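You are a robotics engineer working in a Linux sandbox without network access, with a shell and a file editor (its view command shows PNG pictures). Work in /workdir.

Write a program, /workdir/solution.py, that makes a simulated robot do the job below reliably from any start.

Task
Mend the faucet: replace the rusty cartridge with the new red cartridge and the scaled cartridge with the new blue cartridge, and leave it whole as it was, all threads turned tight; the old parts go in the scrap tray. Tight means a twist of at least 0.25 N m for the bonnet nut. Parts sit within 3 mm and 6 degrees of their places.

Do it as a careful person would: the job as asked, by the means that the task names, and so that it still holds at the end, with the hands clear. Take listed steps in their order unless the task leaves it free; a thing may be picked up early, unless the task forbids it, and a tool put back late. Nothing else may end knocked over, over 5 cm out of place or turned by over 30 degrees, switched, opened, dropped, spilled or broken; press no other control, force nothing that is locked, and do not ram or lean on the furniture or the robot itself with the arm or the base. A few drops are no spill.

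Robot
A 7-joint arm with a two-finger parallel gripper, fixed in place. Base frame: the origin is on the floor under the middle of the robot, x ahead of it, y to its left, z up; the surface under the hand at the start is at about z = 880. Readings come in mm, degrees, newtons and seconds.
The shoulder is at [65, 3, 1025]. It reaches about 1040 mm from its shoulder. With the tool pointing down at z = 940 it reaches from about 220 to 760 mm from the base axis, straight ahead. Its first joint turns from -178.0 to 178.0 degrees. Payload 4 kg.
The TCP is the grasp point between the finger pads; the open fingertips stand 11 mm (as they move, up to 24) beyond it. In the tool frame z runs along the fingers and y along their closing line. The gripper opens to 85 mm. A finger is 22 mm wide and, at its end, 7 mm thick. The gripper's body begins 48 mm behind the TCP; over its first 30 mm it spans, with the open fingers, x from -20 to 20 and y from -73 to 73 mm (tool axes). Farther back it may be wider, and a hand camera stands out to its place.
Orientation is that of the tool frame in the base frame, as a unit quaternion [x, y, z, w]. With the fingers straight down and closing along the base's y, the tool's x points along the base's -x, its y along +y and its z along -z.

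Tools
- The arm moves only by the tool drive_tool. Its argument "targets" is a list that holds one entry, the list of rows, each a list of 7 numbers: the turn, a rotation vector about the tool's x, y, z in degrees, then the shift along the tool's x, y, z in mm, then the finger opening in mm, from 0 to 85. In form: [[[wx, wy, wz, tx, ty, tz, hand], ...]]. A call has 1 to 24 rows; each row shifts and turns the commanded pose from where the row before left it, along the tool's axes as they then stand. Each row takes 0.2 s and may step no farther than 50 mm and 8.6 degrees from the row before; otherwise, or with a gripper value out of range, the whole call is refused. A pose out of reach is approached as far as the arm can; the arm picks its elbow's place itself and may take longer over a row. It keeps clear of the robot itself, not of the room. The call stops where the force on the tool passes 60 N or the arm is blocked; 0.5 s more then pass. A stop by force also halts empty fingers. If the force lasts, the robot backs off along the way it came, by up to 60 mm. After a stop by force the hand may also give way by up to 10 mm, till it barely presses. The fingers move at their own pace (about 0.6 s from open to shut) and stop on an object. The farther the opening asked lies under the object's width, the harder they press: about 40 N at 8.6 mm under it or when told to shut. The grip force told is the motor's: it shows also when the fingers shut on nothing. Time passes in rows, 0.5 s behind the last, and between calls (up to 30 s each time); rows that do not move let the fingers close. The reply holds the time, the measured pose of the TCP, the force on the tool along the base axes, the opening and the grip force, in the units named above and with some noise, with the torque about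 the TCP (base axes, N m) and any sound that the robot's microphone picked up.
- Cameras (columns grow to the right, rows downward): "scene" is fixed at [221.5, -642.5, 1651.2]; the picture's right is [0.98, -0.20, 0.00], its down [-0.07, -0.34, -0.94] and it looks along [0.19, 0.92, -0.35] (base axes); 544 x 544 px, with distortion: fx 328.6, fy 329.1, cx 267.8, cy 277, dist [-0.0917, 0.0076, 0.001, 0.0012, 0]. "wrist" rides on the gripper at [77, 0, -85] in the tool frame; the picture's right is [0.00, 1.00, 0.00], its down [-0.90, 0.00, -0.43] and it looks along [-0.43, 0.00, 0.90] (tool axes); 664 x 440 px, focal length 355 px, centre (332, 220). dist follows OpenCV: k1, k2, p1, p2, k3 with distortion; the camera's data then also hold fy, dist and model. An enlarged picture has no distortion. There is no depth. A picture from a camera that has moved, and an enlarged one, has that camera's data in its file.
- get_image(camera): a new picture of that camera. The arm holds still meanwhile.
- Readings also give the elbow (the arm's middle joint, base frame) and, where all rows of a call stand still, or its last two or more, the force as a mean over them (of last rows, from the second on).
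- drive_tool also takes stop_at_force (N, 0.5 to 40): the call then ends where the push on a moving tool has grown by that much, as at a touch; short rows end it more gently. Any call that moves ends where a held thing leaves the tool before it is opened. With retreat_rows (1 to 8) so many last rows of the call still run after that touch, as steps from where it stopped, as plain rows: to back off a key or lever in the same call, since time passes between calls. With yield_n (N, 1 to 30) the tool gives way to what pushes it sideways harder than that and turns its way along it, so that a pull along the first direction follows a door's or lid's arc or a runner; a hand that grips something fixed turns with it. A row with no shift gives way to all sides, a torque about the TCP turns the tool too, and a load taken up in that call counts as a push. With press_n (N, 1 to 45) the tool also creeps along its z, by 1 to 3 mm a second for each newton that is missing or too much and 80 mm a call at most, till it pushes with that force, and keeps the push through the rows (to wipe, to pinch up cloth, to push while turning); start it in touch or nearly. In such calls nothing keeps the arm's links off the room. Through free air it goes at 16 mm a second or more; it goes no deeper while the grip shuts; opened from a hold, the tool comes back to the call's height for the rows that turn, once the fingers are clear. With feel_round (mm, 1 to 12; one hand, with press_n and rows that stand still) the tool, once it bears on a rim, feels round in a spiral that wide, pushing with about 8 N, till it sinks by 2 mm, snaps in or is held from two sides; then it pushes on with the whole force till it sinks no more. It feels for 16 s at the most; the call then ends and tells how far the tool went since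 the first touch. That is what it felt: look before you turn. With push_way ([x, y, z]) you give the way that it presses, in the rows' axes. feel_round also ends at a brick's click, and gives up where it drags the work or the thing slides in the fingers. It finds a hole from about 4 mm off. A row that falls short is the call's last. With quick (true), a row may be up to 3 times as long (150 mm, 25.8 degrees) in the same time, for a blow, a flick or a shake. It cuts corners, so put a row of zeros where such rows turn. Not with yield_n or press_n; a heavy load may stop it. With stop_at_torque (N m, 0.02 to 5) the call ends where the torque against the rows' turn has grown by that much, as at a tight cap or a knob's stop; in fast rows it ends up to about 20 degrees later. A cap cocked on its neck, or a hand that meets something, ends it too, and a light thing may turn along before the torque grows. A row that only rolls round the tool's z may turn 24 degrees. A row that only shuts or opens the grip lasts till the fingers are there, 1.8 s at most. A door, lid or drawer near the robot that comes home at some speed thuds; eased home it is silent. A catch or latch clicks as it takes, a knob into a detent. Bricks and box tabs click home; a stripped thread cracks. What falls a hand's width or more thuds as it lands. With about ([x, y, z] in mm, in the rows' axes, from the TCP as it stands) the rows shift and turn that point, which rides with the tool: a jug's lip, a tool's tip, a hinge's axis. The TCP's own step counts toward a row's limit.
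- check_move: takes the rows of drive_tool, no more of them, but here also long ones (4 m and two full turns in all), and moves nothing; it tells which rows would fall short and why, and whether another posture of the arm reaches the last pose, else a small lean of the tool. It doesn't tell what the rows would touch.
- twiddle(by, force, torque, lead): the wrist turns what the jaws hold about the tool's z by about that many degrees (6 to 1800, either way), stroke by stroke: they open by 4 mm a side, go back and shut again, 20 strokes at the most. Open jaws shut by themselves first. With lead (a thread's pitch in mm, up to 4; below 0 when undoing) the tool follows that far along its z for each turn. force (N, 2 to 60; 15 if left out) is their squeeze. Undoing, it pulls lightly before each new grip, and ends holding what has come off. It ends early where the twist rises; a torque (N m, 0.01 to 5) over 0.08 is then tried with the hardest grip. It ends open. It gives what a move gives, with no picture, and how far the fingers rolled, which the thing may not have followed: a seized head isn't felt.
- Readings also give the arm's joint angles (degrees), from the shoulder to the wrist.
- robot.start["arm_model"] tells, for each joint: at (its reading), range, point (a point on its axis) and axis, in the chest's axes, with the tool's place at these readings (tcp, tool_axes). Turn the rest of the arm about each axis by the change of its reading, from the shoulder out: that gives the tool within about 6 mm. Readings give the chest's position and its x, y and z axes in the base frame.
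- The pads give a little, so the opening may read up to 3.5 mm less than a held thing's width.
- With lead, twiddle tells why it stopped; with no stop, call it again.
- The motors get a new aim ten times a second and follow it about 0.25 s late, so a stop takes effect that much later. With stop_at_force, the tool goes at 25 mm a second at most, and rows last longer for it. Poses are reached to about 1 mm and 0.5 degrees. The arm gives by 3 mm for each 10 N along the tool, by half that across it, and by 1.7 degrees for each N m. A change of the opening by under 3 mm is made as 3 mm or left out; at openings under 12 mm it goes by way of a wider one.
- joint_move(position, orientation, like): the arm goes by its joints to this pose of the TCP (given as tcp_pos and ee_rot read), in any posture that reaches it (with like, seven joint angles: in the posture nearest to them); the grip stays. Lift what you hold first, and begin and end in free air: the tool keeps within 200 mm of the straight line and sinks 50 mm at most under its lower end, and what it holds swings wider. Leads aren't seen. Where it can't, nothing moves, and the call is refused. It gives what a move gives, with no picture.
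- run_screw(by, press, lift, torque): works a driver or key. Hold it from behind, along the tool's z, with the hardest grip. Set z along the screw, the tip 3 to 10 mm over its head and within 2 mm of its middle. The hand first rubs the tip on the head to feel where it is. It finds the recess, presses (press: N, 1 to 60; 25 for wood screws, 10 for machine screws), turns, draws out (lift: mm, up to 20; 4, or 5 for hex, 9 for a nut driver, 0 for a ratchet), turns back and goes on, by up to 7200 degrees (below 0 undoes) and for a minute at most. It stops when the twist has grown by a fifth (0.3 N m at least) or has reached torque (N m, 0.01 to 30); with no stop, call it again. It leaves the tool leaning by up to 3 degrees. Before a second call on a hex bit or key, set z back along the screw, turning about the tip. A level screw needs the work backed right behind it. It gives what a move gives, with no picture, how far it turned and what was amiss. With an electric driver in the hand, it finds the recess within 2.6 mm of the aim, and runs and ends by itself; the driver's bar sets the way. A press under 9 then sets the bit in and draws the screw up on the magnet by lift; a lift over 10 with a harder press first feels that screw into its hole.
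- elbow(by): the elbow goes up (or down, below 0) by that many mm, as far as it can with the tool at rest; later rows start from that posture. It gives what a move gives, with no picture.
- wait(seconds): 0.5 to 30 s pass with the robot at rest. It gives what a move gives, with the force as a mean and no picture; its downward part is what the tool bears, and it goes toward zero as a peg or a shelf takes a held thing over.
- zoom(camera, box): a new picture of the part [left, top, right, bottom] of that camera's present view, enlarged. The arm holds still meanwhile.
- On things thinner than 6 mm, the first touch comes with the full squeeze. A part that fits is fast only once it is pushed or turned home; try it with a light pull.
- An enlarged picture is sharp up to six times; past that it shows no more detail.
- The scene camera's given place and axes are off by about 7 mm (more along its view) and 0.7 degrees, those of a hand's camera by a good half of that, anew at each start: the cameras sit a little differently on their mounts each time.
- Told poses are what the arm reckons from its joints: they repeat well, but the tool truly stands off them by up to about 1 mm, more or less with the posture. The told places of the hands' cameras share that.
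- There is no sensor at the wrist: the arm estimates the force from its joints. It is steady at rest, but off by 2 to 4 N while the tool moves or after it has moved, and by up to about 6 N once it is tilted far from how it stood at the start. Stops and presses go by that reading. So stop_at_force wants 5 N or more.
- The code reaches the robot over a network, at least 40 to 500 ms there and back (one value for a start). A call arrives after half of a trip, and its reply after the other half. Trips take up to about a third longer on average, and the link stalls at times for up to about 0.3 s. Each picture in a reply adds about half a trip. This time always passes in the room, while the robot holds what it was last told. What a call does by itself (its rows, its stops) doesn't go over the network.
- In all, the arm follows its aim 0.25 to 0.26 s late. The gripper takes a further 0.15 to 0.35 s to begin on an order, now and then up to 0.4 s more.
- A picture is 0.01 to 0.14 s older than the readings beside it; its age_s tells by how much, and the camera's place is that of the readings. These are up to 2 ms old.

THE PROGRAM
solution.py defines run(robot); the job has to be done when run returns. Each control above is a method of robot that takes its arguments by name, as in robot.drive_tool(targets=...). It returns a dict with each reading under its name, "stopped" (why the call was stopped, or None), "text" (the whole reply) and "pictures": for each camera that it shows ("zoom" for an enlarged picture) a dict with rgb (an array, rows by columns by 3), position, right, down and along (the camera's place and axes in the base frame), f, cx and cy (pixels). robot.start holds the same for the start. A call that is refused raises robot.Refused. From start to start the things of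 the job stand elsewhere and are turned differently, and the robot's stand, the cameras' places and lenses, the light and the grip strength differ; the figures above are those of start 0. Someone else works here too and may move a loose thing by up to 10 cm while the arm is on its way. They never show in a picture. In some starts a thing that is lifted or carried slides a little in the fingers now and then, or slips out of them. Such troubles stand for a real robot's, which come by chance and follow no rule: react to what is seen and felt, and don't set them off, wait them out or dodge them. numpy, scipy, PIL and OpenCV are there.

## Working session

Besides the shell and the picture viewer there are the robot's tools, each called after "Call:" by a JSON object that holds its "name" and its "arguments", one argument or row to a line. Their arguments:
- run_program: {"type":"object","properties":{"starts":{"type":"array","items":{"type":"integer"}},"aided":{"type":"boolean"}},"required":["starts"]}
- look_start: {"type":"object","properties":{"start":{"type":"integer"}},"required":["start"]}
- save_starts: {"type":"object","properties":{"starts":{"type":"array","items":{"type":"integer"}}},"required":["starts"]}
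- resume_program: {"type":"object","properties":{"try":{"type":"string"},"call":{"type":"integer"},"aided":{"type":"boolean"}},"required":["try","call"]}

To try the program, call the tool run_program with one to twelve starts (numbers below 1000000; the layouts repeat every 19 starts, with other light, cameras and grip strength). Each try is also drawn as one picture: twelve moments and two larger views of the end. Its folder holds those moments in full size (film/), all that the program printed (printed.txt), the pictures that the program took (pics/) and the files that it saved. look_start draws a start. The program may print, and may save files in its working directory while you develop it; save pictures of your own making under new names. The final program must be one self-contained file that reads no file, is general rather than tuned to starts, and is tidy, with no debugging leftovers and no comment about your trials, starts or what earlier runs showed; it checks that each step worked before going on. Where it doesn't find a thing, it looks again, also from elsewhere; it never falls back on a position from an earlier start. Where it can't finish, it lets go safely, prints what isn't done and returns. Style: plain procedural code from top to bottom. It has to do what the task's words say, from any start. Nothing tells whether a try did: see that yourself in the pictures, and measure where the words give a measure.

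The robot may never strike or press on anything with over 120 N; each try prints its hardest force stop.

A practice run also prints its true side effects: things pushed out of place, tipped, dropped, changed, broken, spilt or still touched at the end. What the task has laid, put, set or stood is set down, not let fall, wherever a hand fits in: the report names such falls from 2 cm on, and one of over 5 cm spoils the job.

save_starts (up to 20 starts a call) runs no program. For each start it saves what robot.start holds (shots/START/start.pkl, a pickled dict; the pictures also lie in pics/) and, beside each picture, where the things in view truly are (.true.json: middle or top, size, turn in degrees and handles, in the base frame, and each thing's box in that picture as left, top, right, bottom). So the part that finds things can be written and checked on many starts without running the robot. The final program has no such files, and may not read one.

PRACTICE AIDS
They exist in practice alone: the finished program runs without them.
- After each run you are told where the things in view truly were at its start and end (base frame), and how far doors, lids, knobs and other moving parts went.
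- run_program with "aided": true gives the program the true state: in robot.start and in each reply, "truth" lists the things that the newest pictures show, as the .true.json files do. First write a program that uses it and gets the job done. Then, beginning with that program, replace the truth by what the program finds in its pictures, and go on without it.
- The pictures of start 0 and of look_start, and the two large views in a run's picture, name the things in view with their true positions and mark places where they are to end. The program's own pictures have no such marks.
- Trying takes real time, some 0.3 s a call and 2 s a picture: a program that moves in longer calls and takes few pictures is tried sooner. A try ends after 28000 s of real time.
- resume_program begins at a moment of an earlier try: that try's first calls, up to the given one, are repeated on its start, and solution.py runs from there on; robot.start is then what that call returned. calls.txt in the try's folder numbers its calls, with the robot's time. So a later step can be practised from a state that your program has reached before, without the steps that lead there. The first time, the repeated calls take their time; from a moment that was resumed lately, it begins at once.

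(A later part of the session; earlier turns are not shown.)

```bash
cd /workdir && cat src/z_run.py; grep -n "print(" solution.py
```

```text
# ---------------------------------------------------------------- the job

def fit_nut(side):
    """Put the nut on and turn it tight; if it does not run true, take it off and begin anew."""
    nut = S['valves'][side]['nut']
    for _ in range(3):
        bring(nut, side)
        if turn_nut(side, -2000):
            return check_valve(side)
        print(f"Trying again: the {nut['name']} did not come tight.")
        turn_nut(side, 360)
    raise Trouble(f"the {nut['name']} does not come tight")


def press_cap(side):
    """Press a handle down with the fingertips. Tells whether it snapped in, or sits as low as it did at first."""
    for force in (25, 45, 45, 45):
        met = touch_cap(side)
        home = met and force > 25 and S['p'][2] < S['touches'][side] + 0.55
        if met and not home:
            home = 'snap' in drive([[0] * 6] * 12, press_n=force)['text'].partition('heard')[2]
        move(cap_of(side) + (TIP + 30) * UP, step=8)
        if home or not met:
            break
    set_grip(85)
    return home


def fit_handle(side):
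    """Put the handle on and press it home, with its lever as it was."""
    handle = S['valves'][side]['handle']
    for _ in range(3):
        bring(handle, side)
        home = press_cap(side)
        check_valve(side)
        if home and abs(wrap(bearing(handle['axes'][:, 0]) - valve_goals(handle, side)[0][2])) < 4:
            return
        print(f"Trying again: the {handle['name']} does not sit as it should.")
    raise Trouble(f"the {handle['name']} does not go home")


def mend(side):
    valve = S['valves'][side]
    bring(valve['handle'], 'bench')
    check_valve(side)
    turn_nut(side, 1100)
    bring(valve['nut'], 'bench')
    bring(valve['old'], 'tray')
    bring(valve['new'], side)
    fit_nut(side)
    fit_handle(side)


def let_go():
    """Lower whatever is still in the hand till it rests on something, open, and rise clear."""
    if S['held']:
        S['held'] = None
        feel_to(at_height(S['p'], S['bench'] + TIP))
        set_grip(min(S['width'] + 12, 85))
    move(at_height(S['p'], min(max(S['p'][2] + 60, S['bench'] + 200), ceiling(S['p'], S['R']))))


def list_undone():
    if not S['valves']:
        print('Neither cartridge is replaced.')
    for side, valve in S['valves'].items():
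        for key, place in (('old', 'tray'), ('new', side), ('nut', side), ('handle', side)):
            if valve[key]['place'] != place:
                print(f"The {valve[key]['name']} is not in its place.")


def run(robot):
    S.update(robot=robot, mount=np.zeros(6), bench=880.0, grip=85, held=None, tray=None, valves={},
             misses=[], clutter=(np.zeros(3), np.zeros((2, 2), np.float32)))
    note(robot.start)
    lens = view_of(robot.start['pictures']['wrist'])
    S.update(lens=lens, eye=(lens['p'] - S['p']) @ S['R'], eye_axes=S['R'].T @ lens['R'], eye_offset=np.zeros(3))
    try:
        measure_faucet()
        survey()
        find_tray()
        for valve in S['valves'].values():
            find_cartridge(valve['new'])
        map_clutter()
        for side in S['valves']:
            mend(side)
        find_tray()
        for valve in S['valves'].values():
            bring(valve['old'], 'tray')
        print('Both cartridges are replaced, the faucet is whole again and the old parts are in the scrap tray.')
    except (Trouble, robot.Refused) as trouble:
        print(f'Not finished: {trouble}.')
        list_undone()
    let_go()
1620:            print(f'Trying again: {trouble}.')
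1687:        print(f"Trying again: the {nut['name']} did not come tight.")
1715:        print(f"Trying again: the {handle['name']} does not sit as it should.")
1742:        print('Neither cartridge is replaced.')
1746:                print(f"The {valve[key]['name']} is not in its place.")
1767:        print('Both cartridges are replaced, the faucet is whole again and the old parts are in the scrap tray.')
1769:        print(f'Not finished: {trouble}.')
```

```bash
cd /workdir && cp solution.py old/solution_final_047.py && md5sum solution.py
```

```text
5b6bb988e13b07929d2c62e29835d613  solution.py
```

Call:
{"name": "run_program", "arguments": {
  "starts": [1200,1201,1202,1203,1204,1205,1206,1207,1208,1209,1210,1211],
  "aided": false
}}

```text
start 1200: the program ran to its end; ended at 1475 s after 900 calls; force stops 0; side effects: none; picture: runs/047_start1200/film.png
truly, at the start (base frame, mm): red cartridge middle [261.0, 75.0, 915.0], turned -14.0 degrees; blue cartridge middle [241.0, 140.0, 915.0], turned -11.0 degrees; bonnet nut middle [582.0, 25.0, 970.0], turned -180.0 degrees; hot lever handle middle [603.0, 25.0, 1009.0], turned -180.0 degrees; bonnet nut middle [378.0, 25.0, 970.0], turned -180.0 degrees; cold lever handle middle [357.0, 25.0, 1009.0], turned -180.0 degrees; faucet scrap top [718.0, -30.0, 884.0], turned 155.0 degrees; faucet stand middle [480.0, 40.0, 985.0], turned -180.0 degrees; copper pipe piece middle [427.0, -250.0, 887.0], turned 94.0 degrees; copper pipe piece middle [358.0, -270.0, 887.0], turned 83.0 degrees
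truly, at the end (base frame, mm): red cartridge middle [582.0, 25.0, 979.0], turned 5.0 degrees; bonnet nut middle [582.0, 25.0, 970.0], turned -168.0 degrees; hot lever handle middle [603.0, 25.0, 1009.0], turned 180.0 degrees; bonnet nut middle [378.0, 25.0, 970.0], turned -167.0 degrees; cold lever handle middle [357.0, 25.0, 1009.0], turned 179.0 degrees; rusty cartridge middle [683.0, -55.0, 919.0], turned -180.0 degrees; scaled cartridge middle [718.0, 9.0, 919.0], turned 160.0 degrees; faucet scrap top [718.0, -30.0, 884.0], turned 155.0 degrees; scrap tray middle [718.0, -30.0, 895.0], turned 155.0 degrees; copper coupling middle [796.0, -175.0, 896.0], turned 25.0 degrees; faucet stand middle [480.0, 41.0, 985.0], turned -180.0 degrees; thread tape spool middle [897.0, -189.0, 888.0], turned 63.0 degrees; tool battery middle [595.0, -275.0, 910.0], turned -17.0 degrees; tool battery middle [720.0, -300.0, 910.0], turned 9.0 degrees; faucet leaflet middle [1062.0, 35.0, 1013.0], turned -176.0 degrees; thirty amp fuse middle [841.0, -292.0, 887.0], turned 32.0 degrees
truly, parts that move: drain drawer slides from 0 (shut) to 344 (open) mm: 0 at the start, 0 to 0 on the way, 0 at the end; tape drawer slides from 0 (shut) to 344 (open) mm: 0 at the start, 0 to 0 on the way, 0 at the end
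Trying again: the hot handle has moved.
Trying again: the hot handle has moved.
Trying again: the blue cartridge has slid in the fingers.
Trying again: the cold handle has slid in the fingers.
Both cartridges are replaced, the faucet is whole again and the old parts are in the scrap tray.

start 1201: the program ran to its end; ended at 1495 s after 838 calls; force stops 0; side effects: none; picture: runs/047_start1201/film.png
truly, at the start (base frame, mm): red cartridge middle [334.0, -57.0, 915.0], turned -166.0 degrees; blue cartridge middle [256.0, -167.0, 915.0], turned -114.0 degrees; bonnet nut middle [535.0, -287.0, 970.0], turned 135.0 degrees; hot lever handle middle [550.0, -303.0, 1009.0], turned 135.0 degrees; bonnet nut middle [391.0, -144.0, 970.0], turned 135.0 degrees; cold lever handle middle [376.0, -128.0, 1009.0], turned 135.0 degrees; rusty cartridge middle [535.0, -287.0, 979.0], turned 135.0 degrees; faucet scrap top [662.0, -354.0, 884.0], turned 117.0 degrees; copper pipe piece middle [231.0, -373.0, 887.0], turned 49.0 degrees; copper pipe piece middle [168.0, -338.0, 887.0], turned 38.0 degrees; faucet stand middle [474.0, -205.0, 985.0], turned 135.0 degrees; tool battery middle [333.0, -509.0, 910.0], turned -62.0 degrees
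truly, at the end (base frame, mm): bonnet nut middle [535.0, -287.0, 970.0], turned 135.0 degrees; hot lever handle middle [550.0, -303.0, 1009.0], turned 134.0 degrees; bonnet nut middle [392.0, -143.0, 970.0], turned 104.0 degrees; cold lever handle middle [376.0, -128.0, 1009.0], turned 134.0 degrees; rusty cartridge middle [623.0, -356.0, 919.0], turned 140.0 degrees; scaled cartridge middle [682.0, -324.0, 919.0], turned 140.0 degrees; faucet scrap top [662.0, -354.0, 884.0], turned 117.0 degrees; scrap tray middle [662.0, -354.0, 895.0], turned 117.0 degrees; faucet stand middle [474.0, -204.0, 985.0], turned 135.0 degrees; drain drawer middle [552.0, -303.0, 761.0], slid to 0.0 (shut 0.0, open 344.0); copper coupling middle [546.0, -580.0, 896.0], turned -20.0 degrees; thread tape spool middle [607.0, -662.0, 888.0], turned 18.0 degrees; tool battery middle [333.0, -509.0, 910.0], turned -62.0 degrees; faucet leaflet middle [899.0, -628.0, 1013.0], turned 130.0 degrees; tool battery middle [403.0, -615.0, 910.0], turned -36.0 degrees
truly, parts that move: drain drawer slides from 0 (shut) to 344 (open) mm: 0 at the start, 0 to 0 on the way, 0 at the end; tape drawer slides from 0 (shut) to 344 (open) mm: 0 at the start, 0 to 0 on the way, 0 at the end
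Both cartridges are replaced, the faucet is whole again and the old parts are in the scrap tray.

start 1202: the program ran to its end; ended at 1302 s after 803 calls; force stops 0; side effects: none; picture: runs/047_start1202/film.png
truly, at the start (base frame, mm): red cartridge middle [657.0, 308.0, 915.0], turned -166.0 degrees; blue cartridge middle [263.0, 155.0, 915.0], turned 108.0 degrees; bonnet nut middle [582.0, 225.0, 970.0], turned -180.0 degrees; hot lever handle middle [603.0, 225.0, 1009.0], turned -180.0 degrees; bonnet nut middle [378.0, 225.0, 970.0], turned -180.0 degrees; cold lever handle middle [357.0, 225.0, 1009.0], turned -180.0 degrees; rusty cartridge middle [582.0, 225.0, 979.0], turned -180.0 degrees; faucet scrap top [725.0, 156.0, 884.0], turned -179.0 degrees; faucet stand middle [480.0, 240.0, 985.0], turned -180.0 degrees
truly, at the end (base frame, mm): bonnet nut middle [582.0, 225.0, 970.0], turned 170.0 degrees; hot lever handle middle [603.0, 225.0, 1009.0], turned 179.0 degrees; bonnet nut middle [378.0, 225.0, 970.0], turned -171.0 degrees; cold lever handle middle [357.0, 225.0, 1009.0], turned -180.0 degrees; rusty cartridge middle [706.0, 121.0, 919.0], turned 160.0 degrees; scaled cartridge middle [706.0, 193.0, 919.0], turned -160.0 degrees; faucet scrap top [725.0, 156.0, 884.0], turned -179.0 degrees; scrap tray middle [725.0, 156.0, 895.0], turned -179.0 degrees; faucet stand middle [480.0, 241.0, 985.0], turned -180.0 degrees; copper coupling middle [796.0, 25.0, 896.0], turned 25.0 degrees; tool battery middle [595.0, -75.0, 910.0], turned -17.0 degrees; drain drawer middle [604.0, 226.0, 761.0], slid to 0.0 (shut 0.0, open 344.0); tool battery middle [720.0, -100.0, 910.0], turned 9.0 degrees; thread tape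 spool middle [897.0, 11.0, 888.0], turned 63.0 degrees; copper pipe piece middle [427.0, -50.0, 887.0], turned 94.0 degrees; trap washer middle [993.0, 29.0, 882.0], turned -60.0 degrees
truly, parts that move: drain drawer slides from 0 (shut) to 344 (open) mm: 0 at the start, 0 to 0 on the way, 0 at the end; tape drawer slides from 0 (shut) to 344 (open) mm: 0 at the start, 0 to 0 on the way, 0 at the end
Both cartridges are replaced, the faucet is whole again and the old parts are in the scrap tray.

start 1203: the program ran to its end; ended at 1151 s after 830 calls; force stops 0; side effects: none; picture: runs/047_start1203/film.png
truly, at the start (base frame, mm): red cartridge middle [241.0, -84.0, 915.0], turned 93.0 degrees; blue cartridge middle [299.0, -7.0, 915.0], turned 173.0 degrees; bonnet nut middle [535.0, -217.0, 970.0], turned 135.0 degrees; hot lever handle middle [550.0, -232.0, 1009.0], turned 135.0 degrees; bonnet nut middle [391.0, -73.0, 970.0], turned 135.0 degrees; cold lever handle middle [376.0, -58.0, 1009.0], turned 135.0 degrees; faucet scrap top [590.0, -373.0, 884.0], turned 148.0 degrees; faucet stand middle [474.0, -134.0, 985.0], turned 135.0 degrees; copper pipe piece middle [231.0, -302.0, 887.0], turned 49.0 degrees; copper pipe piece middle [168.0, -267.0, 887.0], turned 38.0 degrees
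truly, at the end (base frame, mm): bonnet nut middle [535.0, -217.0, 970.0], turned 137.0 degrees; hot lever handle middle [550.0, -232.0, 1009.0], turned 134.0 degrees; bonnet nut middle [391.0, -73.0, 970.0], turned 146.0 degrees; cold lever handle middle [376.0, -58.0, 1009.0], turned 136.0 degrees; rusty cartridge middle [577.0, -363.0, 919.0], turned 120.0 degrees; scaled cartridge middle [625.0, -354.0, 919.0], turned 140.0 degrees; faucet scrap top [590.0, -373.0, 884.0], turned 148.0 degrees; scrap tray middle [590.0, -373.0, 895.0], turned 148.0 degrees; copper coupling middle [546.0, -509.0, 896.0], turned -20.0 degrees; faucet stand middle [474.0, -134.0, 985.0], turned 135.0 degrees; thread tape spool middle [607.0, -591.0, 888.0], turned 18.0 degrees; tool battery middle [333.0, -438.0, 910.0], turned -62.0 degrees; tool battery middle [403.0, -544.0, 910.0], turned -36.0 degrees; thirty amp fuse middle [495.0, -625.0, 887.0], turned -13.0 degrees; trap washer middle [688.0, -646.0, 882.0], turned -105.0 degrees; faucet leaflet middle [884.0, -573.0, 1013.0], turned 127.0 degrees
truly, parts that move: drain drawer slides from 0 (shut) to 344 (open) mm: 0 at the start, 0 to 0 on the way, 0 at the end
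Both cartridges are replaced, the faucet is whole again and the old parts are in the scrap tray.

start 1204: the program ran to its end; ended at 1257 s after 834 calls; force stops 0; side effects: none; picture: runs/047_start1204/film.png
truly, at the start (base frame, mm): red cartridge middle [244.0, 300.0, 915.0], turned -147.0 degrees; blue cartridge middle [371.0, 146.0, 915.0], turned 45.0 degrees; bonnet nut middle [532.0, 275.0, 970.0], turned -180.0 degrees; hot lever handle middle [553.0, 275.0, 1009.0], turned -180.0 degrees; bonnet nut middle [328.0, 275.0, 970.0], turned -180.0 degrees; cold lever handle middle [307.0, 275.0, 1009.0], turned -180.0 degrees; rusty cartridge middle [532.0, 275.0, 979.0], turned -180.0 degrees; copper pipe piece middle [377.0, 0.0, 887.0], turned 94.0 degrees; copper pipe piece middle [308.0, -20.0, 887.0], turned 83.0 degrees; tool battery middle [545.0, -25.0, 910.0], turned -17.0 degrees; faucet stand middle [430.0, 290.0, 985.0], turned -180.0 degrees; tool battery middle [670.0, -50.0, 910.0], turned 9.0 degrees; scrap tray middle [647.0, 190.0, 895.0], turned -176.0 degrees; copper coupling middle [746.0, 75.0, 896.0], turned 25.0 degrees
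truly, at the end (base frame, mm): red cartridge middle [531.0, 276.0, 979.0], turned -180.0 degrees; bonnet nut middle [532.0, 276.0, 970.0], turned 172.0 degrees; hot lever handle middle [553.0, 276.0, 1009.0], turned 180.0 degrees; bonnet nut middle [328.0, 275.0, 970.0], turned -168.0 degrees; cold lever handle middle [307.0, 275.0, 1009.0], turned 180.0 degrees; rusty cartridge middle [630.0, 154.0, 919.0], turned 160.0 degrees; scaled cartridge middle [627.0, 226.0, 919.0], turned 140.0 degrees; faucet scrap top [647.0, 190.0, 884.0], turned -176.0 degrees; scrap tray middle [647.0, 190.0, 895.0], turned -176.0 degrees; faucet stand middle [430.0, 291.0, 985.0], turned -180.0 degrees; copper coupling middle [746.0, 75.0, 896.0], turned 25.0 degrees; tool battery middle [545.0, -25.0, 910.0], turned -17.0 degrees; drain drawer middle [554.0, 276.0, 761.0], slid to 0.0 (shut 0.0, open 344.0); tool battery middle [670.0, -50.0, 910.0], turned 9.0 degrees; faucet leaflet middle [983.0, 253.0, 1013.0], turned 176.0 degrees; copper pipe piece middle [377.0, 0.0, 887.0], turned 94.0 degrees
truly, parts that move: drain drawer slides from 0 (shut) to 344 (open) mm: 0 at the start, 0 to 0 on the way, 0 at the end; tape drawer slides from 0 (shut) to 344 (open) mm: 0 at the start, 0 to 0 on the way, 0 at the end
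Both cartridges are replaced, the faucet is whole again and the old parts are in the scrap tray.

start 1205: the program ran to its end; ended at 1371 s after 885 calls; force stops 0; side effects: none; picture: runs/047_start1205/film.png
truly, at the start (base frame, mm): red cartridge middle [443.0, 28.0, 915.0], turned -89.0 degrees; blue cartridge middle [378.0, 19.0, 915.0], turned -116.0 degrees; bonnet nut middle [582.0, 125.0, 970.0], turned -180.0 degrees; hot lever handle middle [603.0, 125.0, 1009.0], turned -180.0 degrees; bonnet nut middle [378.0, 125.0, 970.0], turned -180.0 degrees; cold lever handle middle [357.0, 125.0, 1009.0], turned -180.0 degrees; faucet scrap top [726.0, 108.0, 884.0], turned 157.0 degrees; faucet stand middle [480.0, 140.0, 985.0], turned -180.0 degrees; copper pipe piece middle [427.0, -150.0, 887.0], turned 94.0 degrees; copper pipe piece middle [358.0, -170.0, 887.0], turned 83.0 degrees; tool battery middle [595.0, -175.0, 910.0], turned -17.0 degrees
truly, at the end (base frame, mm): bonnet nut middle [582.0, 125.0, 970.0], turned -172.0 degrees; hot lever handle middle [604.0, 125.0, 1009.0], turned 179.0 degrees; bonnet nut middle [379.0, 125.0, 970.0], turned 178.0 degrees; cold lever handle middle [357.0, 125.0, 1009.0], turned -180.0 degrees; rusty cartridge middle [697.0, 84.0, 919.0], turned 180.0 degrees; scaled cartridge middle [724.0, 149.0, 919.0], turned -180.0 degrees; faucet scrap top [726.0, 108.0, 884.0], turned 157.0 degrees; scrap tray middle [726.0, 108.0, 895.0], turned 157.0 degrees; faucet stand middle [480.0, 140.0, 985.0], turned -180.0 degrees; copper coupling middle [796.0, -75.0, 896.0], turned 25.0 degrees; thread tape spool middle [897.0, -89.0, 888.0], turned 63.0 degrees; tool battery middle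 [595.0, -175.0, 910.0], turned -17.0 degrees; tool battery middle [720.0, -200.0, 910.0], turned 9.0 degrees; faucet leaflet middle [1057.0, 149.0, 1013.0], turned -178.0 degrees; thirty amp fuse middle [841.0, -192.0, 887.0], turned 32.0 degrees; trap washer middle [993.0, -71.0, 882.0], turned -60.0 degrees
truly, parts that move: drain drawer slides from 0 (shut) to 344 (open) mm: 0 at the start, 0 to 0 on the way, 0 at the end
Trying again: the red cartridge slipped out of the fingers.
Both cartridges are replaced, the faucet is whole again and the old parts are in the scrap tray.

start 1206: the program ran to its end; ended at 816 s after 499 calls; force stops 0; side effects: none; picture: runs/047_start1206/film.png
truly, at the start (base frame, mm): red cartridge middle [400.0, -252.0, 915.0], turned -135.0 degrees; blue cartridge middle [242.0, -482.0, 915.0], turned 17.0 degrees; bonnet nut middle [375.0, -532.0, 970.0], turned 90.0 degrees; hot lever handle middle [375.0, -553.0, 1009.0], turned 90.0 degrees; bonnet nut middle [375.0, -328.0, 970.0], turned 90.0 degrees; cold lever handle middle [375.0, -307.0, 1009.0], turned 90.0 degrees; faucet scrap top [342.0, -663.0, 884.0], turned 95.0 degrees; faucet stand middle [390.0, -430.0, 985.0], turned 90.0 degrees; copper pipe piece middle [80.0, -308.0, 887.0], turned -7.0 degrees; copper pipe piece middle [100.0, -377.0, 887.0], turned 4.0 degrees
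truly, at the end (base frame, mm): blue cartridge middle [242.0, -482.0, 915.0], turned 17.0 degrees; bonnet nut middle [375.0, -532.0, 970.0], turned 145.0 degrees; hot lever handle middle [374.0, -554.0, 1009.0], turned 89.0 degrees; bonnet nut middle [375.0, -329.0, 970.0], turned 90.0 degrees; cold lever handle middle [375.0, -307.0, 1009.0], turned 90.0 degrees; rusty cartridge middle [305.0, -652.0, 919.0], turned 20.0 degrees; faucet scrap top [342.0, -663.0, 884.0], turned 95.0 degrees; faucet stand middle [390.0, -430.0, 985.0], turned 90.0 degrees; scrap tray middle [342.0, -663.0, 895.0], turned 95.0 degrees; tool battery middle [75.0, -545.0, 910.0], turned -107.0 degrees; copper coupling middle [175.0, -746.0, 896.0], turned -65.0 degrees; copper pipe piece middle [100.0, -377.0, 887.0], turned 4.0 degrees; tool battery middle [50.0, -670.0, 910.0], turned -81.0 degrees; copper pipe piece middle [80.0, -308.0, 887.0], turned -7.0 degrees
truly, parts that move: drain drawer slides from 0 (shut) to 344 (open) mm: 0 at the start, 0 to 0 on the way, 0 at the end
Trying again: the hot handle did not come along.
Trying again: the red cartridge has moved.
Not finished: the hand was held up on its way.
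The scaled cartridge is not in its place.
The blue cartridge is not in its place.

start 1207: the program ran to its end; ended at 1622 s after 949 calls; force stops 0; side effects: none; picture: runs/047_start1207/film.png
truly, at the start (base frame, mm): red cartridge middle [450.0, 42.0, 915.0], turned 140.0 degrees; blue cartridge middle [319.0, -24.0, 915.0], turned 23.0 degrees; bonnet nut middle [535.0, -217.0, 970.0], turned 135.0 degrees; hot lever handle middle [550.0, -232.0, 1009.0], turned 135.0 degrees; bonnet nut middle [391.0, -73.0, 970.0], turned 135.0 degrees; cold lever handle middle [376.0, -58.0, 1009.0], turned 135.0 degrees; faucet scrap top [663.0, -306.0, 884.0], turned 114.0 degrees; faucet stand middle [474.0, -134.0, 985.0], turned 135.0 degrees; copper pipe piece middle [231.0, -302.0, 887.0], turned 49.0 degrees; copper pipe piece middle [168.0, -267.0, 887.0], turned 38.0 degrees
truly, at the end (base frame, mm): red cartridge middle [535.0, -217.0, 979.0], turned 135.0 degrees; bonnet nut middle [535.0, -217.0, 970.0], turned 139.0 degrees; hot lever handle middle [551.0, -232.0, 1009.0], turned 135.0 degrees; bonnet nut middle [391.0, -73.0, 970.0], turned 148.0 degrees; cold lever handle middle [376.0, -58.0, 1009.0], turned 135.0 degrees; rusty cartridge middle [623.0, -302.0, 919.0], turned 140.0 degrees; scaled cartridge middle [689.0, -273.0, 919.0], turned 140.0 degrees; faucet scrap top [664.0, -306.0, 884.0], turned 114.0 degrees; scrap tray middle [664.0, -306.0, 895.0], turned 114.0 degrees; faucet stand middle [474.0, -134.0, 985.0], turned 135.0 degrees; copper coupling middle [546.0, -509.0, 896.0], turned -20.0 degrees; drain drawer middle [552.0, -232.0, 761.0], slid to 0.0 (shut 0.0, open 344.0); faucet leaflet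 middle [871.0, -550.0, 1013.0], turned 136.0 degrees; thread tape spool middle [607.0, -591.0, 888.0], turned 18.0 degrees; tool battery middle [333.0, -438.0, 910.0], turned -62.0 degrees; tool battery middle [403.0, -544.0, 910.0], turned -36.0 degrees
truly, parts that move: drain drawer slides from 0 (shut) to 344 (open) mm: 0 at the start, 0 to 0 on the way, 0 at the end; tape drawer slides from 0 (shut) to 344 (open) mm: 0 at the start, 0 to 0 on the way, 0 at the end
Trying again: the hot handle has slid in the fingers.
Trying again: the blue cartridge slipped out of the fingers.
Both cartridges are replaced, the faucet is whole again and the old parts are in the scrap tray.

start 1208: the program ran to its end; ended at 1233 s after 795 calls; force stops 0; side effects: none; picture: runs/047_start1208/film.png
truly, at the start (base frame, mm): red cartridge middle [389.0, 55.0, 915.0], turned -128.0 degrees; blue cartridge middle [406.0, 111.0, 915.0], turned 20.0 degrees; bonnet nut middle [570.0, -181.0, 970.0], turned 135.0 degrees; hot lever handle middle [586.0, -197.0, 1009.0], turned 135.0 degrees; bonnet nut middle [427.0, -38.0, 970.0], turned 135.0 degrees; cold lever handle middle [411.0, -22.0, 1009.0], turned 135.0 degrees; faucet scrap top [687.0, -270.0, 884.0], turned 139.0 degrees; faucet stand middle [509.0, -98.0, 985.0], turned 135.0 degrees
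truly, at the end (base frame, mm): bonnet nut middle [570.0, -181.0, 970.0], turned 144.0 degrees; hot lever handle middle [586.0, -197.0, 1009.0], turned 134.0 degrees; bonnet nut middle [427.0, -38.0, 970.0], turned 147.0 degrees; cold lever handle middle [411.0, -22.0, 1009.0], turned 135.0 degrees; rusty cartridge middle [649.0, -284.0, 919.0], turned 120.0 degrees; scaled cartridge middle [697.0, -231.0, 919.0], turned 120.0 degrees; faucet scrap top [687.0, -270.0, 884.0], turned 139.0 degrees; scrap tray middle [687.0, -270.0, 895.0], turned 139.0 degrees; faucet stand middle [509.0, -99.0, 985.0], turned 135.0 degrees; copper coupling middle [581.0, -474.0, 896.0], turned -20.0 degrees; drain drawer middle [587.0, -196.0, 761.0], slid to 0.0 (shut 0.0, open 344.0); faucet leaflet middle [868.0, -507.0, 1013.0], turned 130.0 degrees; tool battery middle [368.0, -403.0, 910.0], turned -62.0 degrees; thread tape spool middle [643.0, -556.0, 888.0], turned 18.0 degrees; tool battery middle [439.0, -509.0, 910.0], turned -36.0 degrees; thirty amp fuse middle [530.0, -589.0, 887.0], turned -13.0 degrees
truly, parts that move: drain drawer slides from 0 (shut) to 344 (open) mm: 0 at the start, 0 to 0 on the way, 0 at the end
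Both cartridges are replaced, the faucet is whole again and the old parts are in the scrap tray.

start 1209: the program ran to its end; ended at 1830 s after 995 calls; force stops 0; side effects: none; picture: runs/047_start1209/film.png
truly, at the start (base frame, mm): red cartridge middle [209.0, 356.0, 915.0], turned 159.0 degrees; blue cartridge middle [291.0, 161.0, 915.0], turned 176.0 degrees; bonnet nut middle [532.0, 275.0, 970.0], turned -180.0 degrees; hot lever handle middle [553.0, 275.0, 1009.0], turned -180.0 degrees; bonnet nut middle [328.0, 275.0, 970.0], turned -180.0 degrees; cold lever handle middle [307.0, 275.0, 1009.0], turned -180.0 degrees; faucet scrap top [646.0, 278.0, 884.0], turned -179.0 degrees; faucet stand middle [430.0, 290.0, 985.0], turned -180.0 degrees; copper pipe piece middle [377.0, 0.0, 887.0], turned 94.0 degrees; scrap tray middle [646.0, 278.0, 895.0], turned -179.0 degrees; copper pipe piece middle [308.0, -20.0, 887.0], turned 83.0 degrees; tool battery middle [545.0, -25.0, 910.0], turned -17.0 degrees
truly, at the end (base frame, mm): red cartridge middle [531.0, 276.0, 979.0], turned 179.0 degrees; bonnet nut middle [532.0, 275.0, 970.0], turned -178.0 degrees; hot lever handle middle [553.0, 275.0, 1009.0], turned -179.0 degrees; bonnet nut middle [328.0, 277.0, 970.0], turned -147.0 degrees; cold lever handle middle [307.0, 277.0, 1010.0], turned 179.0 degrees; rusty cartridge middle [629.0, 243.0, 919.0], turned -180.0 degrees; scaled cartridge middle [647.0, 315.0, 919.0], turned -160.0 degrees; faucet scrap top [646.0, 278.0, 884.0], turned -179.0 degrees; scrap tray middle [646.0, 278.0, 895.0], turned -179.0 degrees; faucet stand middle [430.0, 292.0, 985.0], turned 180.0 degrees; copper coupling middle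 [746.0, 75.0, 896.0], turned 25.0 degrees; faucet leaflet middle [961.0, 255.0, 1013.0], turned -178.0 degrees; thread tape spool middle [847.0, 61.0, 888.0], turned 63.0 degrees; tool battery middle [545.0, -25.0, 910.0], turned -17.0 degrees; tool battery middle [670.0, -50.0, 910.0], turned 9.0 degrees; trap washer middle [943.0, 79.0, 882.0], turned -60.0 degrees
truly, parts that move: drain drawer slides from 0 (shut) to 344 (open) mm: 0 at the start, 0 to 0 on the way, 0 at the end
Trying again: the hot handle has slid in the fingers.
Trying again: the cold handle slipped out of the fingers.
Trying again: the cold handle did not come along.
Trying again: the cold handle slipped out of the fingers.
Both cartridges are replaced, the faucet is whole again and the old parts are in the scrap tray.

start 1210: the program ran to its end; ended at 1563 s after 928 calls; force stops 0; side effects: none; picture: runs/047_start1210/film.png
truly, at the start (base frame, mm): red cartridge middle [409.0, 41.0, 915.0], turned -32.0 degrees; blue cartridge middle [254.0, -111.0, 915.0], turned 128.0 degrees; bonnet nut middle [570.0, -252.0, 970.0], turned 135.0 degrees; hot lever handle middle [586.0, -267.0, 1009.0], turned 135.0 degrees; bonnet nut middle [427.0, -108.0, 970.0], turned 135.0 degrees; cold lever handle middle [411.0, -93.0, 1009.0], turned 135.0 degrees; rusty cartridge middle [570.0, -252.0, 979.0], turned 135.0 degrees; faucet scrap top [685.0, -375.0, 884.0], turned 154.0 degrees; faucet stand middle [509.0, -169.0, 985.0], turned 135.0 degrees
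truly, at the end (base frame, mm): bonnet nut middle [570.0, -252.0, 970.0], turned 138.0 degrees; hot lever handle middle [586.0, -267.0, 1009.0], turned 135.0 degrees; bonnet nut middle [426.0, -108.0, 970.0], turned 152.0 degrees; cold lever handle middle [411.0, -93.0, 1009.0], turned 134.0 degrees; rusty cartridge middle [686.0, -336.0, 919.0], turned 99.0 degrees; scaled cartridge middle [653.0, -399.0, 919.0], turned 120.0 degrees; faucet scrap top [685.0, -375.0, 884.0], turned 154.0 degrees; scrap tray middle [685.0, -375.0, 895.0], turned 154.0 degrees; copper coupling middle [581.0, -545.0, 896.0], turned -20.0 degrees; faucet stand middle [509.0, -169.0, 985.0], turned 135.0 degrees; thread tape spool middle [643.0, -627.0, 888.0], turned 18.0 degrees; tool battery middle [368.0, -474.0, 910.0], turned -62.0 degrees; tool battery middle [439.0, -580.0, 910.0], turned -36.0 degrees; thirty amp fuse middle [530.0, -660.0, 887.0], turned -13.0 degrees; trap washer middle [723.0, -681.0, 882.0], turned -105.0 degrees; faucet leaflet middle [912.0, -603.0, 1013.0], turned 138.0 degrees
truly, parts that move: drain drawer slides from 0 (shut) to 344 (open) mm: 0 at the start, 0 to 0 on the way, 0 at the end; tape drawer slides from 0 (shut) to 344 (open) mm: 0 at the start, 0 to 0 on the way, 0 at the end
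Trying again: the rusty cartridge slipped out of the fingers.
Trying again: the cold bonnet nut has moved.
Trying again: the cold bonnet nut has moved.
Both cartridges are replaced, the faucet is whole again and the old parts are in the scrap tray.

start 1211: the program ran to its end; ended at 1246 s after 812 calls; force stops 0; side effects: none; picture: runs/047_start1211/film.png
truly, at the start (base frame, mm): red cartridge middle [263.0, 40.0, 915.0], turned -134.0 degrees; blue cartridge middle [184.0, 298.0, 915.0], turned -22.0 degrees; bonnet nut middle [532.0, 175.0, 970.0], turned -180.0 degrees; hot lever handle middle [553.0, 175.0, 1009.0], turned -180.0 degrees; bonnet nut middle [328.0, 175.0, 970.0], turned -180.0 degrees; cold lever handle middle [307.0, 175.0, 1009.0], turned -180.0 degrees; rusty cartridge middle [532.0, 175.0, 979.0], turned -180.0 degrees; faucet scrap top [654.0, 165.0, 884.0], turned 177.0 degrees; faucet stand middle [430.0, 190.0, 985.0], turned -180.0 degrees
truly, at the end (base frame, mm): bonnet nut middle [532.0, 175.0, 970.0], turned -173.0 degrees; hot lever handle middle [553.0, 175.0, 1009.0], turned 179.0 degrees; bonnet nut middle [328.0, 175.0, 970.0], turned -169.0 degrees; cold lever handle middle [307.0, 175.0, 1009.0], turned 180.0 degrees; rusty cartridge middle [634.0, 129.0, 919.0], turned 180.0 degrees; scaled cartridge middle [638.0, 199.0, 919.0], turned 140.0 degrees; faucet scrap top [654.0, 165.0, 884.0], turned 177.0 degrees; scrap tray middle [654.0, 165.0, 895.0], turned 177.0 degrees; faucet stand middle [430.0, 190.0, 985.0], turned 180.0 degrees; copper coupling middle [746.0, -25.0, 896.0], turned 25.0 degrees; faucet leaflet middle [962.0, 186.0, 1013.0], turned 178.0 degrees; thread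 tape spool middle [847.0, -39.0, 888.0], turned 63.0 degrees; tool battery middle [545.0, -125.0, 910.0], turned -17.0 degrees; tool battery middle [670.0, -150.0, 910.0], turned 9.0 degrees; trap washer middle [943.0, -21.0, 882.0], turned -60.0 degrees; thirty amp fuse middle [791.0, -142.0, 887.0], turned 32.0 degrees
truly, parts that move: drain drawer slides from 0 (shut) to 344 (open) mm: 0 at the start, 0 to 0 on the way, 0 at the end; tape drawer slides from 0 (shut) to 344 (open) mm: 0 at the start, 0 to 0 on the way, 0 at the end
Both cartridges are replaced, the faucet is whole again and the old parts are in the scrap tray.
```

View /workdir/runs/047_start1206/film.png

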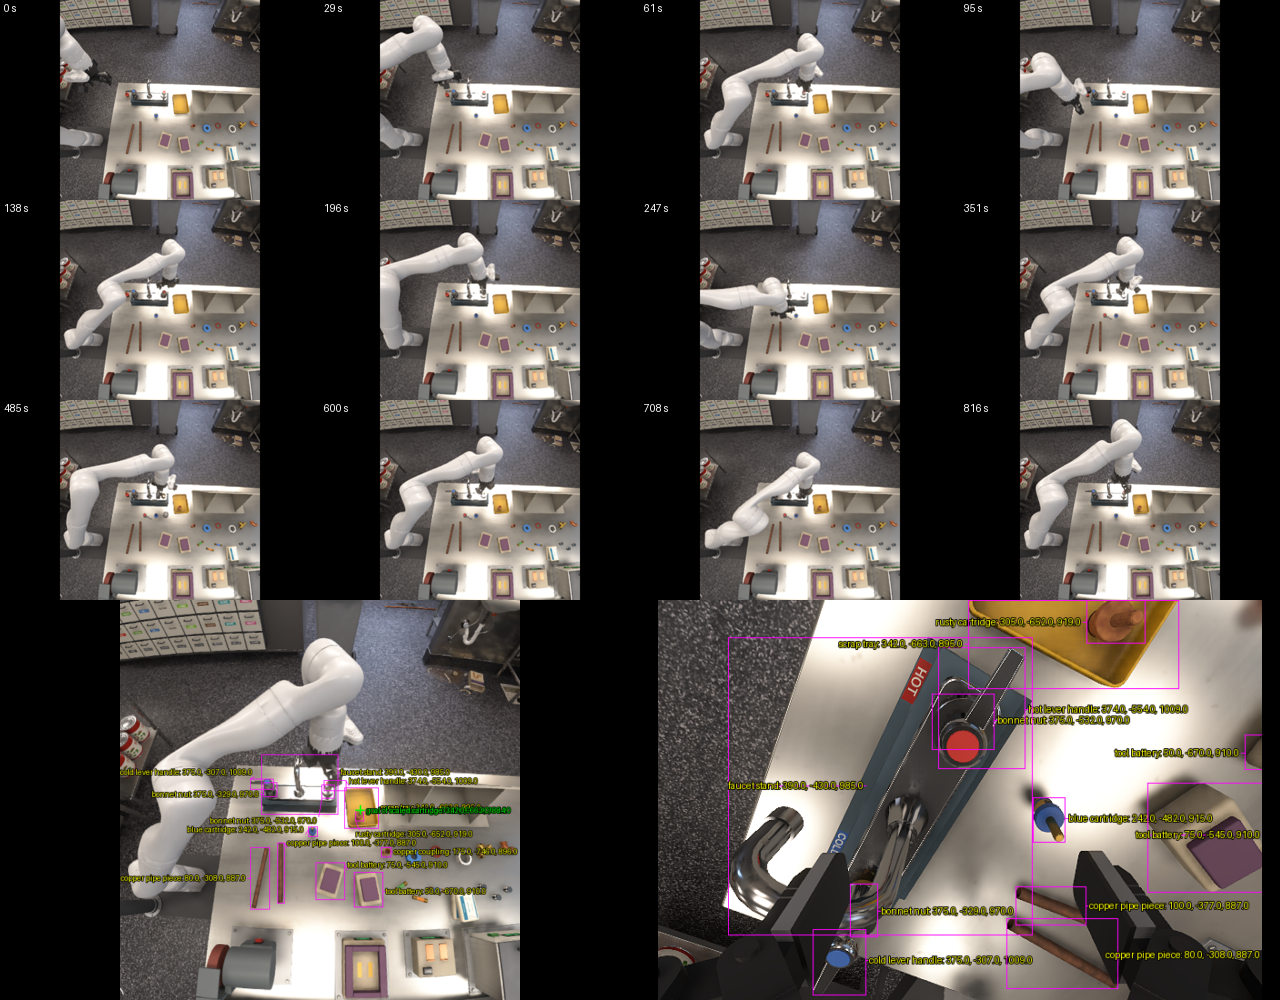

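```bash
cd /workdir; ls runs/047_start1206 | head; ls runs/047_start1206/pics | tail -8; tail -40 runs/047_start1206/calls.txt | cut -c1-330
```

```text
calls.txt
film
film.png
pics
printed.txt
solution.py
508_zoom.json
508_zoom.png
511_zoom.json
511_zoom.png
524_zoom.json
524_zoom.png
533_zoom.json
533_zoom.png
460 752.3 s drive_tool
461 753.3 s drive_tool
462 756.2 s drive_tool
463 757.2 s drive_tool
464 758.1 s drive_tool
465 760.0 s drive_tool
466 761.1 s drive_tool
467 762.4 s drive_tool
468 764.6 s drive_tool
469 767.1 s drive_tool
470 768.1 s drive_tool
471 768.3 s zoom
472 771.9 s drive_tool
473 773.3 s drive_tool
474 776.0 s drive_tool
475 776.9 s drive_tool
476 779.1 s drive_tool
477 780.2 s drive_tool
478 781.4 s drive_tool
479 783.0 s drive_tool
480 783.3 s zoom
481 787.2 s drive_tool
482 788.2 s drive_tool
483 789.3 s drive_tool
484 791.4 s drive_tool
485 792.8 s drive_tool
486 795.9 s drive_tool
487 797.5 s drive_tool
488 798.6 s drive_tool
489 799.6 s drive_tool
490 800.5 s drive_tool
491 801.7 s drive_tool
492 803.7 s drive_tool
493 805.1 s drive_tool
494 808.3 s drive_tool
495 809.9 s drive_tool
496 812.2 s drive_tool
497 813.3 s drive_tool
498 814.5 s drive_tool
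499 815.7 s drive_tool
```

```bash
cd /workdir && cat src/b_motion.py
```

```text
# ---------------------------------------------------------------- motion

def note(reply):
    S['p'] = np.array(reply['tcp_pos'], float)
    S['R'] = Rotation.from_quat(reply['ee_rot']).as_matrix()
    S['force'] = np.array(reply['force'], float)
    S['width'] = reply['grip_width']
    S['joints'] = np.array(reply['joint angles'], float)
    S['elbow'] = np.array(reply['elbow'], float)
    return reply


def drive(rows, **options):
    """Send rows of turn and shift with the present grip, until they end or are stopped."""
    rows = [[float(x) for x in row] + [float(S['grip'])] for row in rows]
    for first in range(0, len(rows), 24):
        reply = note(S['robot'].drive_tool(targets=[rows[first:first + 24]], **options))
        if S['held'] and (S['width'] < 4 or 'left the tool' in (reply['stopped'] or '')):
            part, S['held'] = S['held'], None
            part.update(place='lost', foot=S['p'])
            raise Trouble(f"the {part['name']} slipped out of the fingers")
        if reply['stopped']:
            break
    return reply


def rest(rows=2):
    return drive([[0] * 6] * rows)


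def poses_between(p0, R0, p1, R1, step=40.0):
    """Poses along a straight line; the hand rolls the way that keeps the last joint in range."""
    (yaw0, lean0), (yaw1, lean1) = yaw_and_lean(R0), yaw_and_lean(R1)
    roll = last_joint(p1, R1) - last_joint(p0, R0) + wrap(azimuth(p1) - azimuth(p0))
    roll += wrap(yaw1 - yaw0 - roll)
    if abs(wrap(roll)) < 10:
        roll = wrap(roll)
    count = int(max(1, np.ceil(np.linalg.norm(p1 - p0) / step),
                    np.ceil((abs(roll) + np.linalg.norm(lean1 - lean0)) / 8.2)))
    return [(p0 + (p1 - p0) * k, hand_axes(yaw0 + roll * k, lean0 + (lean1 - lean0) * k))
            for k in np.arange(1, count + 1) / count]


def follow(poses, **options):
    """Drive through these poses, with further ones put in where a step is too long."""
    rows, p, R = [], S['p'], S['R']
    for goal in poses:
        for q, Q in poses_between(p, R, *goal, step=45.0):
            rows.append([*Rotation.from_matrix(R.T @ Q).as_rotvec(degrees=True), *(R.T @ (q - p))])
            p, R = q, Q
    return drive(rows, **options)


def move(p, R=None, step=30.0, **options):
    R = S['R'] if R is None else R
    return follow(poses_between(S['p'], S['R'], np.array(p, float), R, step), **options)


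def settle(p, R):
    """Take out what error is left from a pose."""
    for _ in range(3):
        if np.linalg.norm(S['p'] - p) < 0.6 and angle_between(S['R'], R) < 0.4:
            break
        move(p, R)


def feel_to(p, R=None, force=7):
    """Move slowly till something is in the way twice at the same place. Tells whether the point was reached."""
    for attempt in range(6):
        before = S['p']
        if not move(p, R, step=4, stop_at_force=force)['stopped']:
            return True
        if attempt and np.linalg.norm(S['p'] - before) < 0.8:
            break
    return False


def roll(angle, rate, lead=0.0, **options):
    """Roll the hand, anticlockwise as seen from above, rising by `lead` a turn. Tells how far, and if it stopped."""
    count = int(np.ceil(abs(angle) / rate))
    before = yaw_and_lean(S['R'])[0]
    reply = drive([[0, 0, -angle / count, 0, 0, -lead * angle / count / 360]] * count, **options)
    return abs(angle / 2 + wrap(yaw_and_lean(S['R'])[0] - before - angle / 2)), bool(reply['stopped'])


def set_grip(opening):
    """Open or shut, wait till the fingers stand, and tell their opening."""
    S['grip'] = opening
    rest(1)
    for _ in range(5):
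        before = S['width']
        rest(2)
        if abs(S['width'] - before) < 0.6:
            break
    return S['width']


def swing_to(p, R):
    """Go there by the joints, into the plain posture with the elbow on top."""
    like = [azimuth(p), 10, 0, 75, 0, 95, last_joint(p, R)]
    note(S['robot'].joint_move(position=[float(x) for x in p], like=[float(x) for x in like],
                               orientation=[float(x) for x in Rotation.from_matrix(R).as_quat()]))
```

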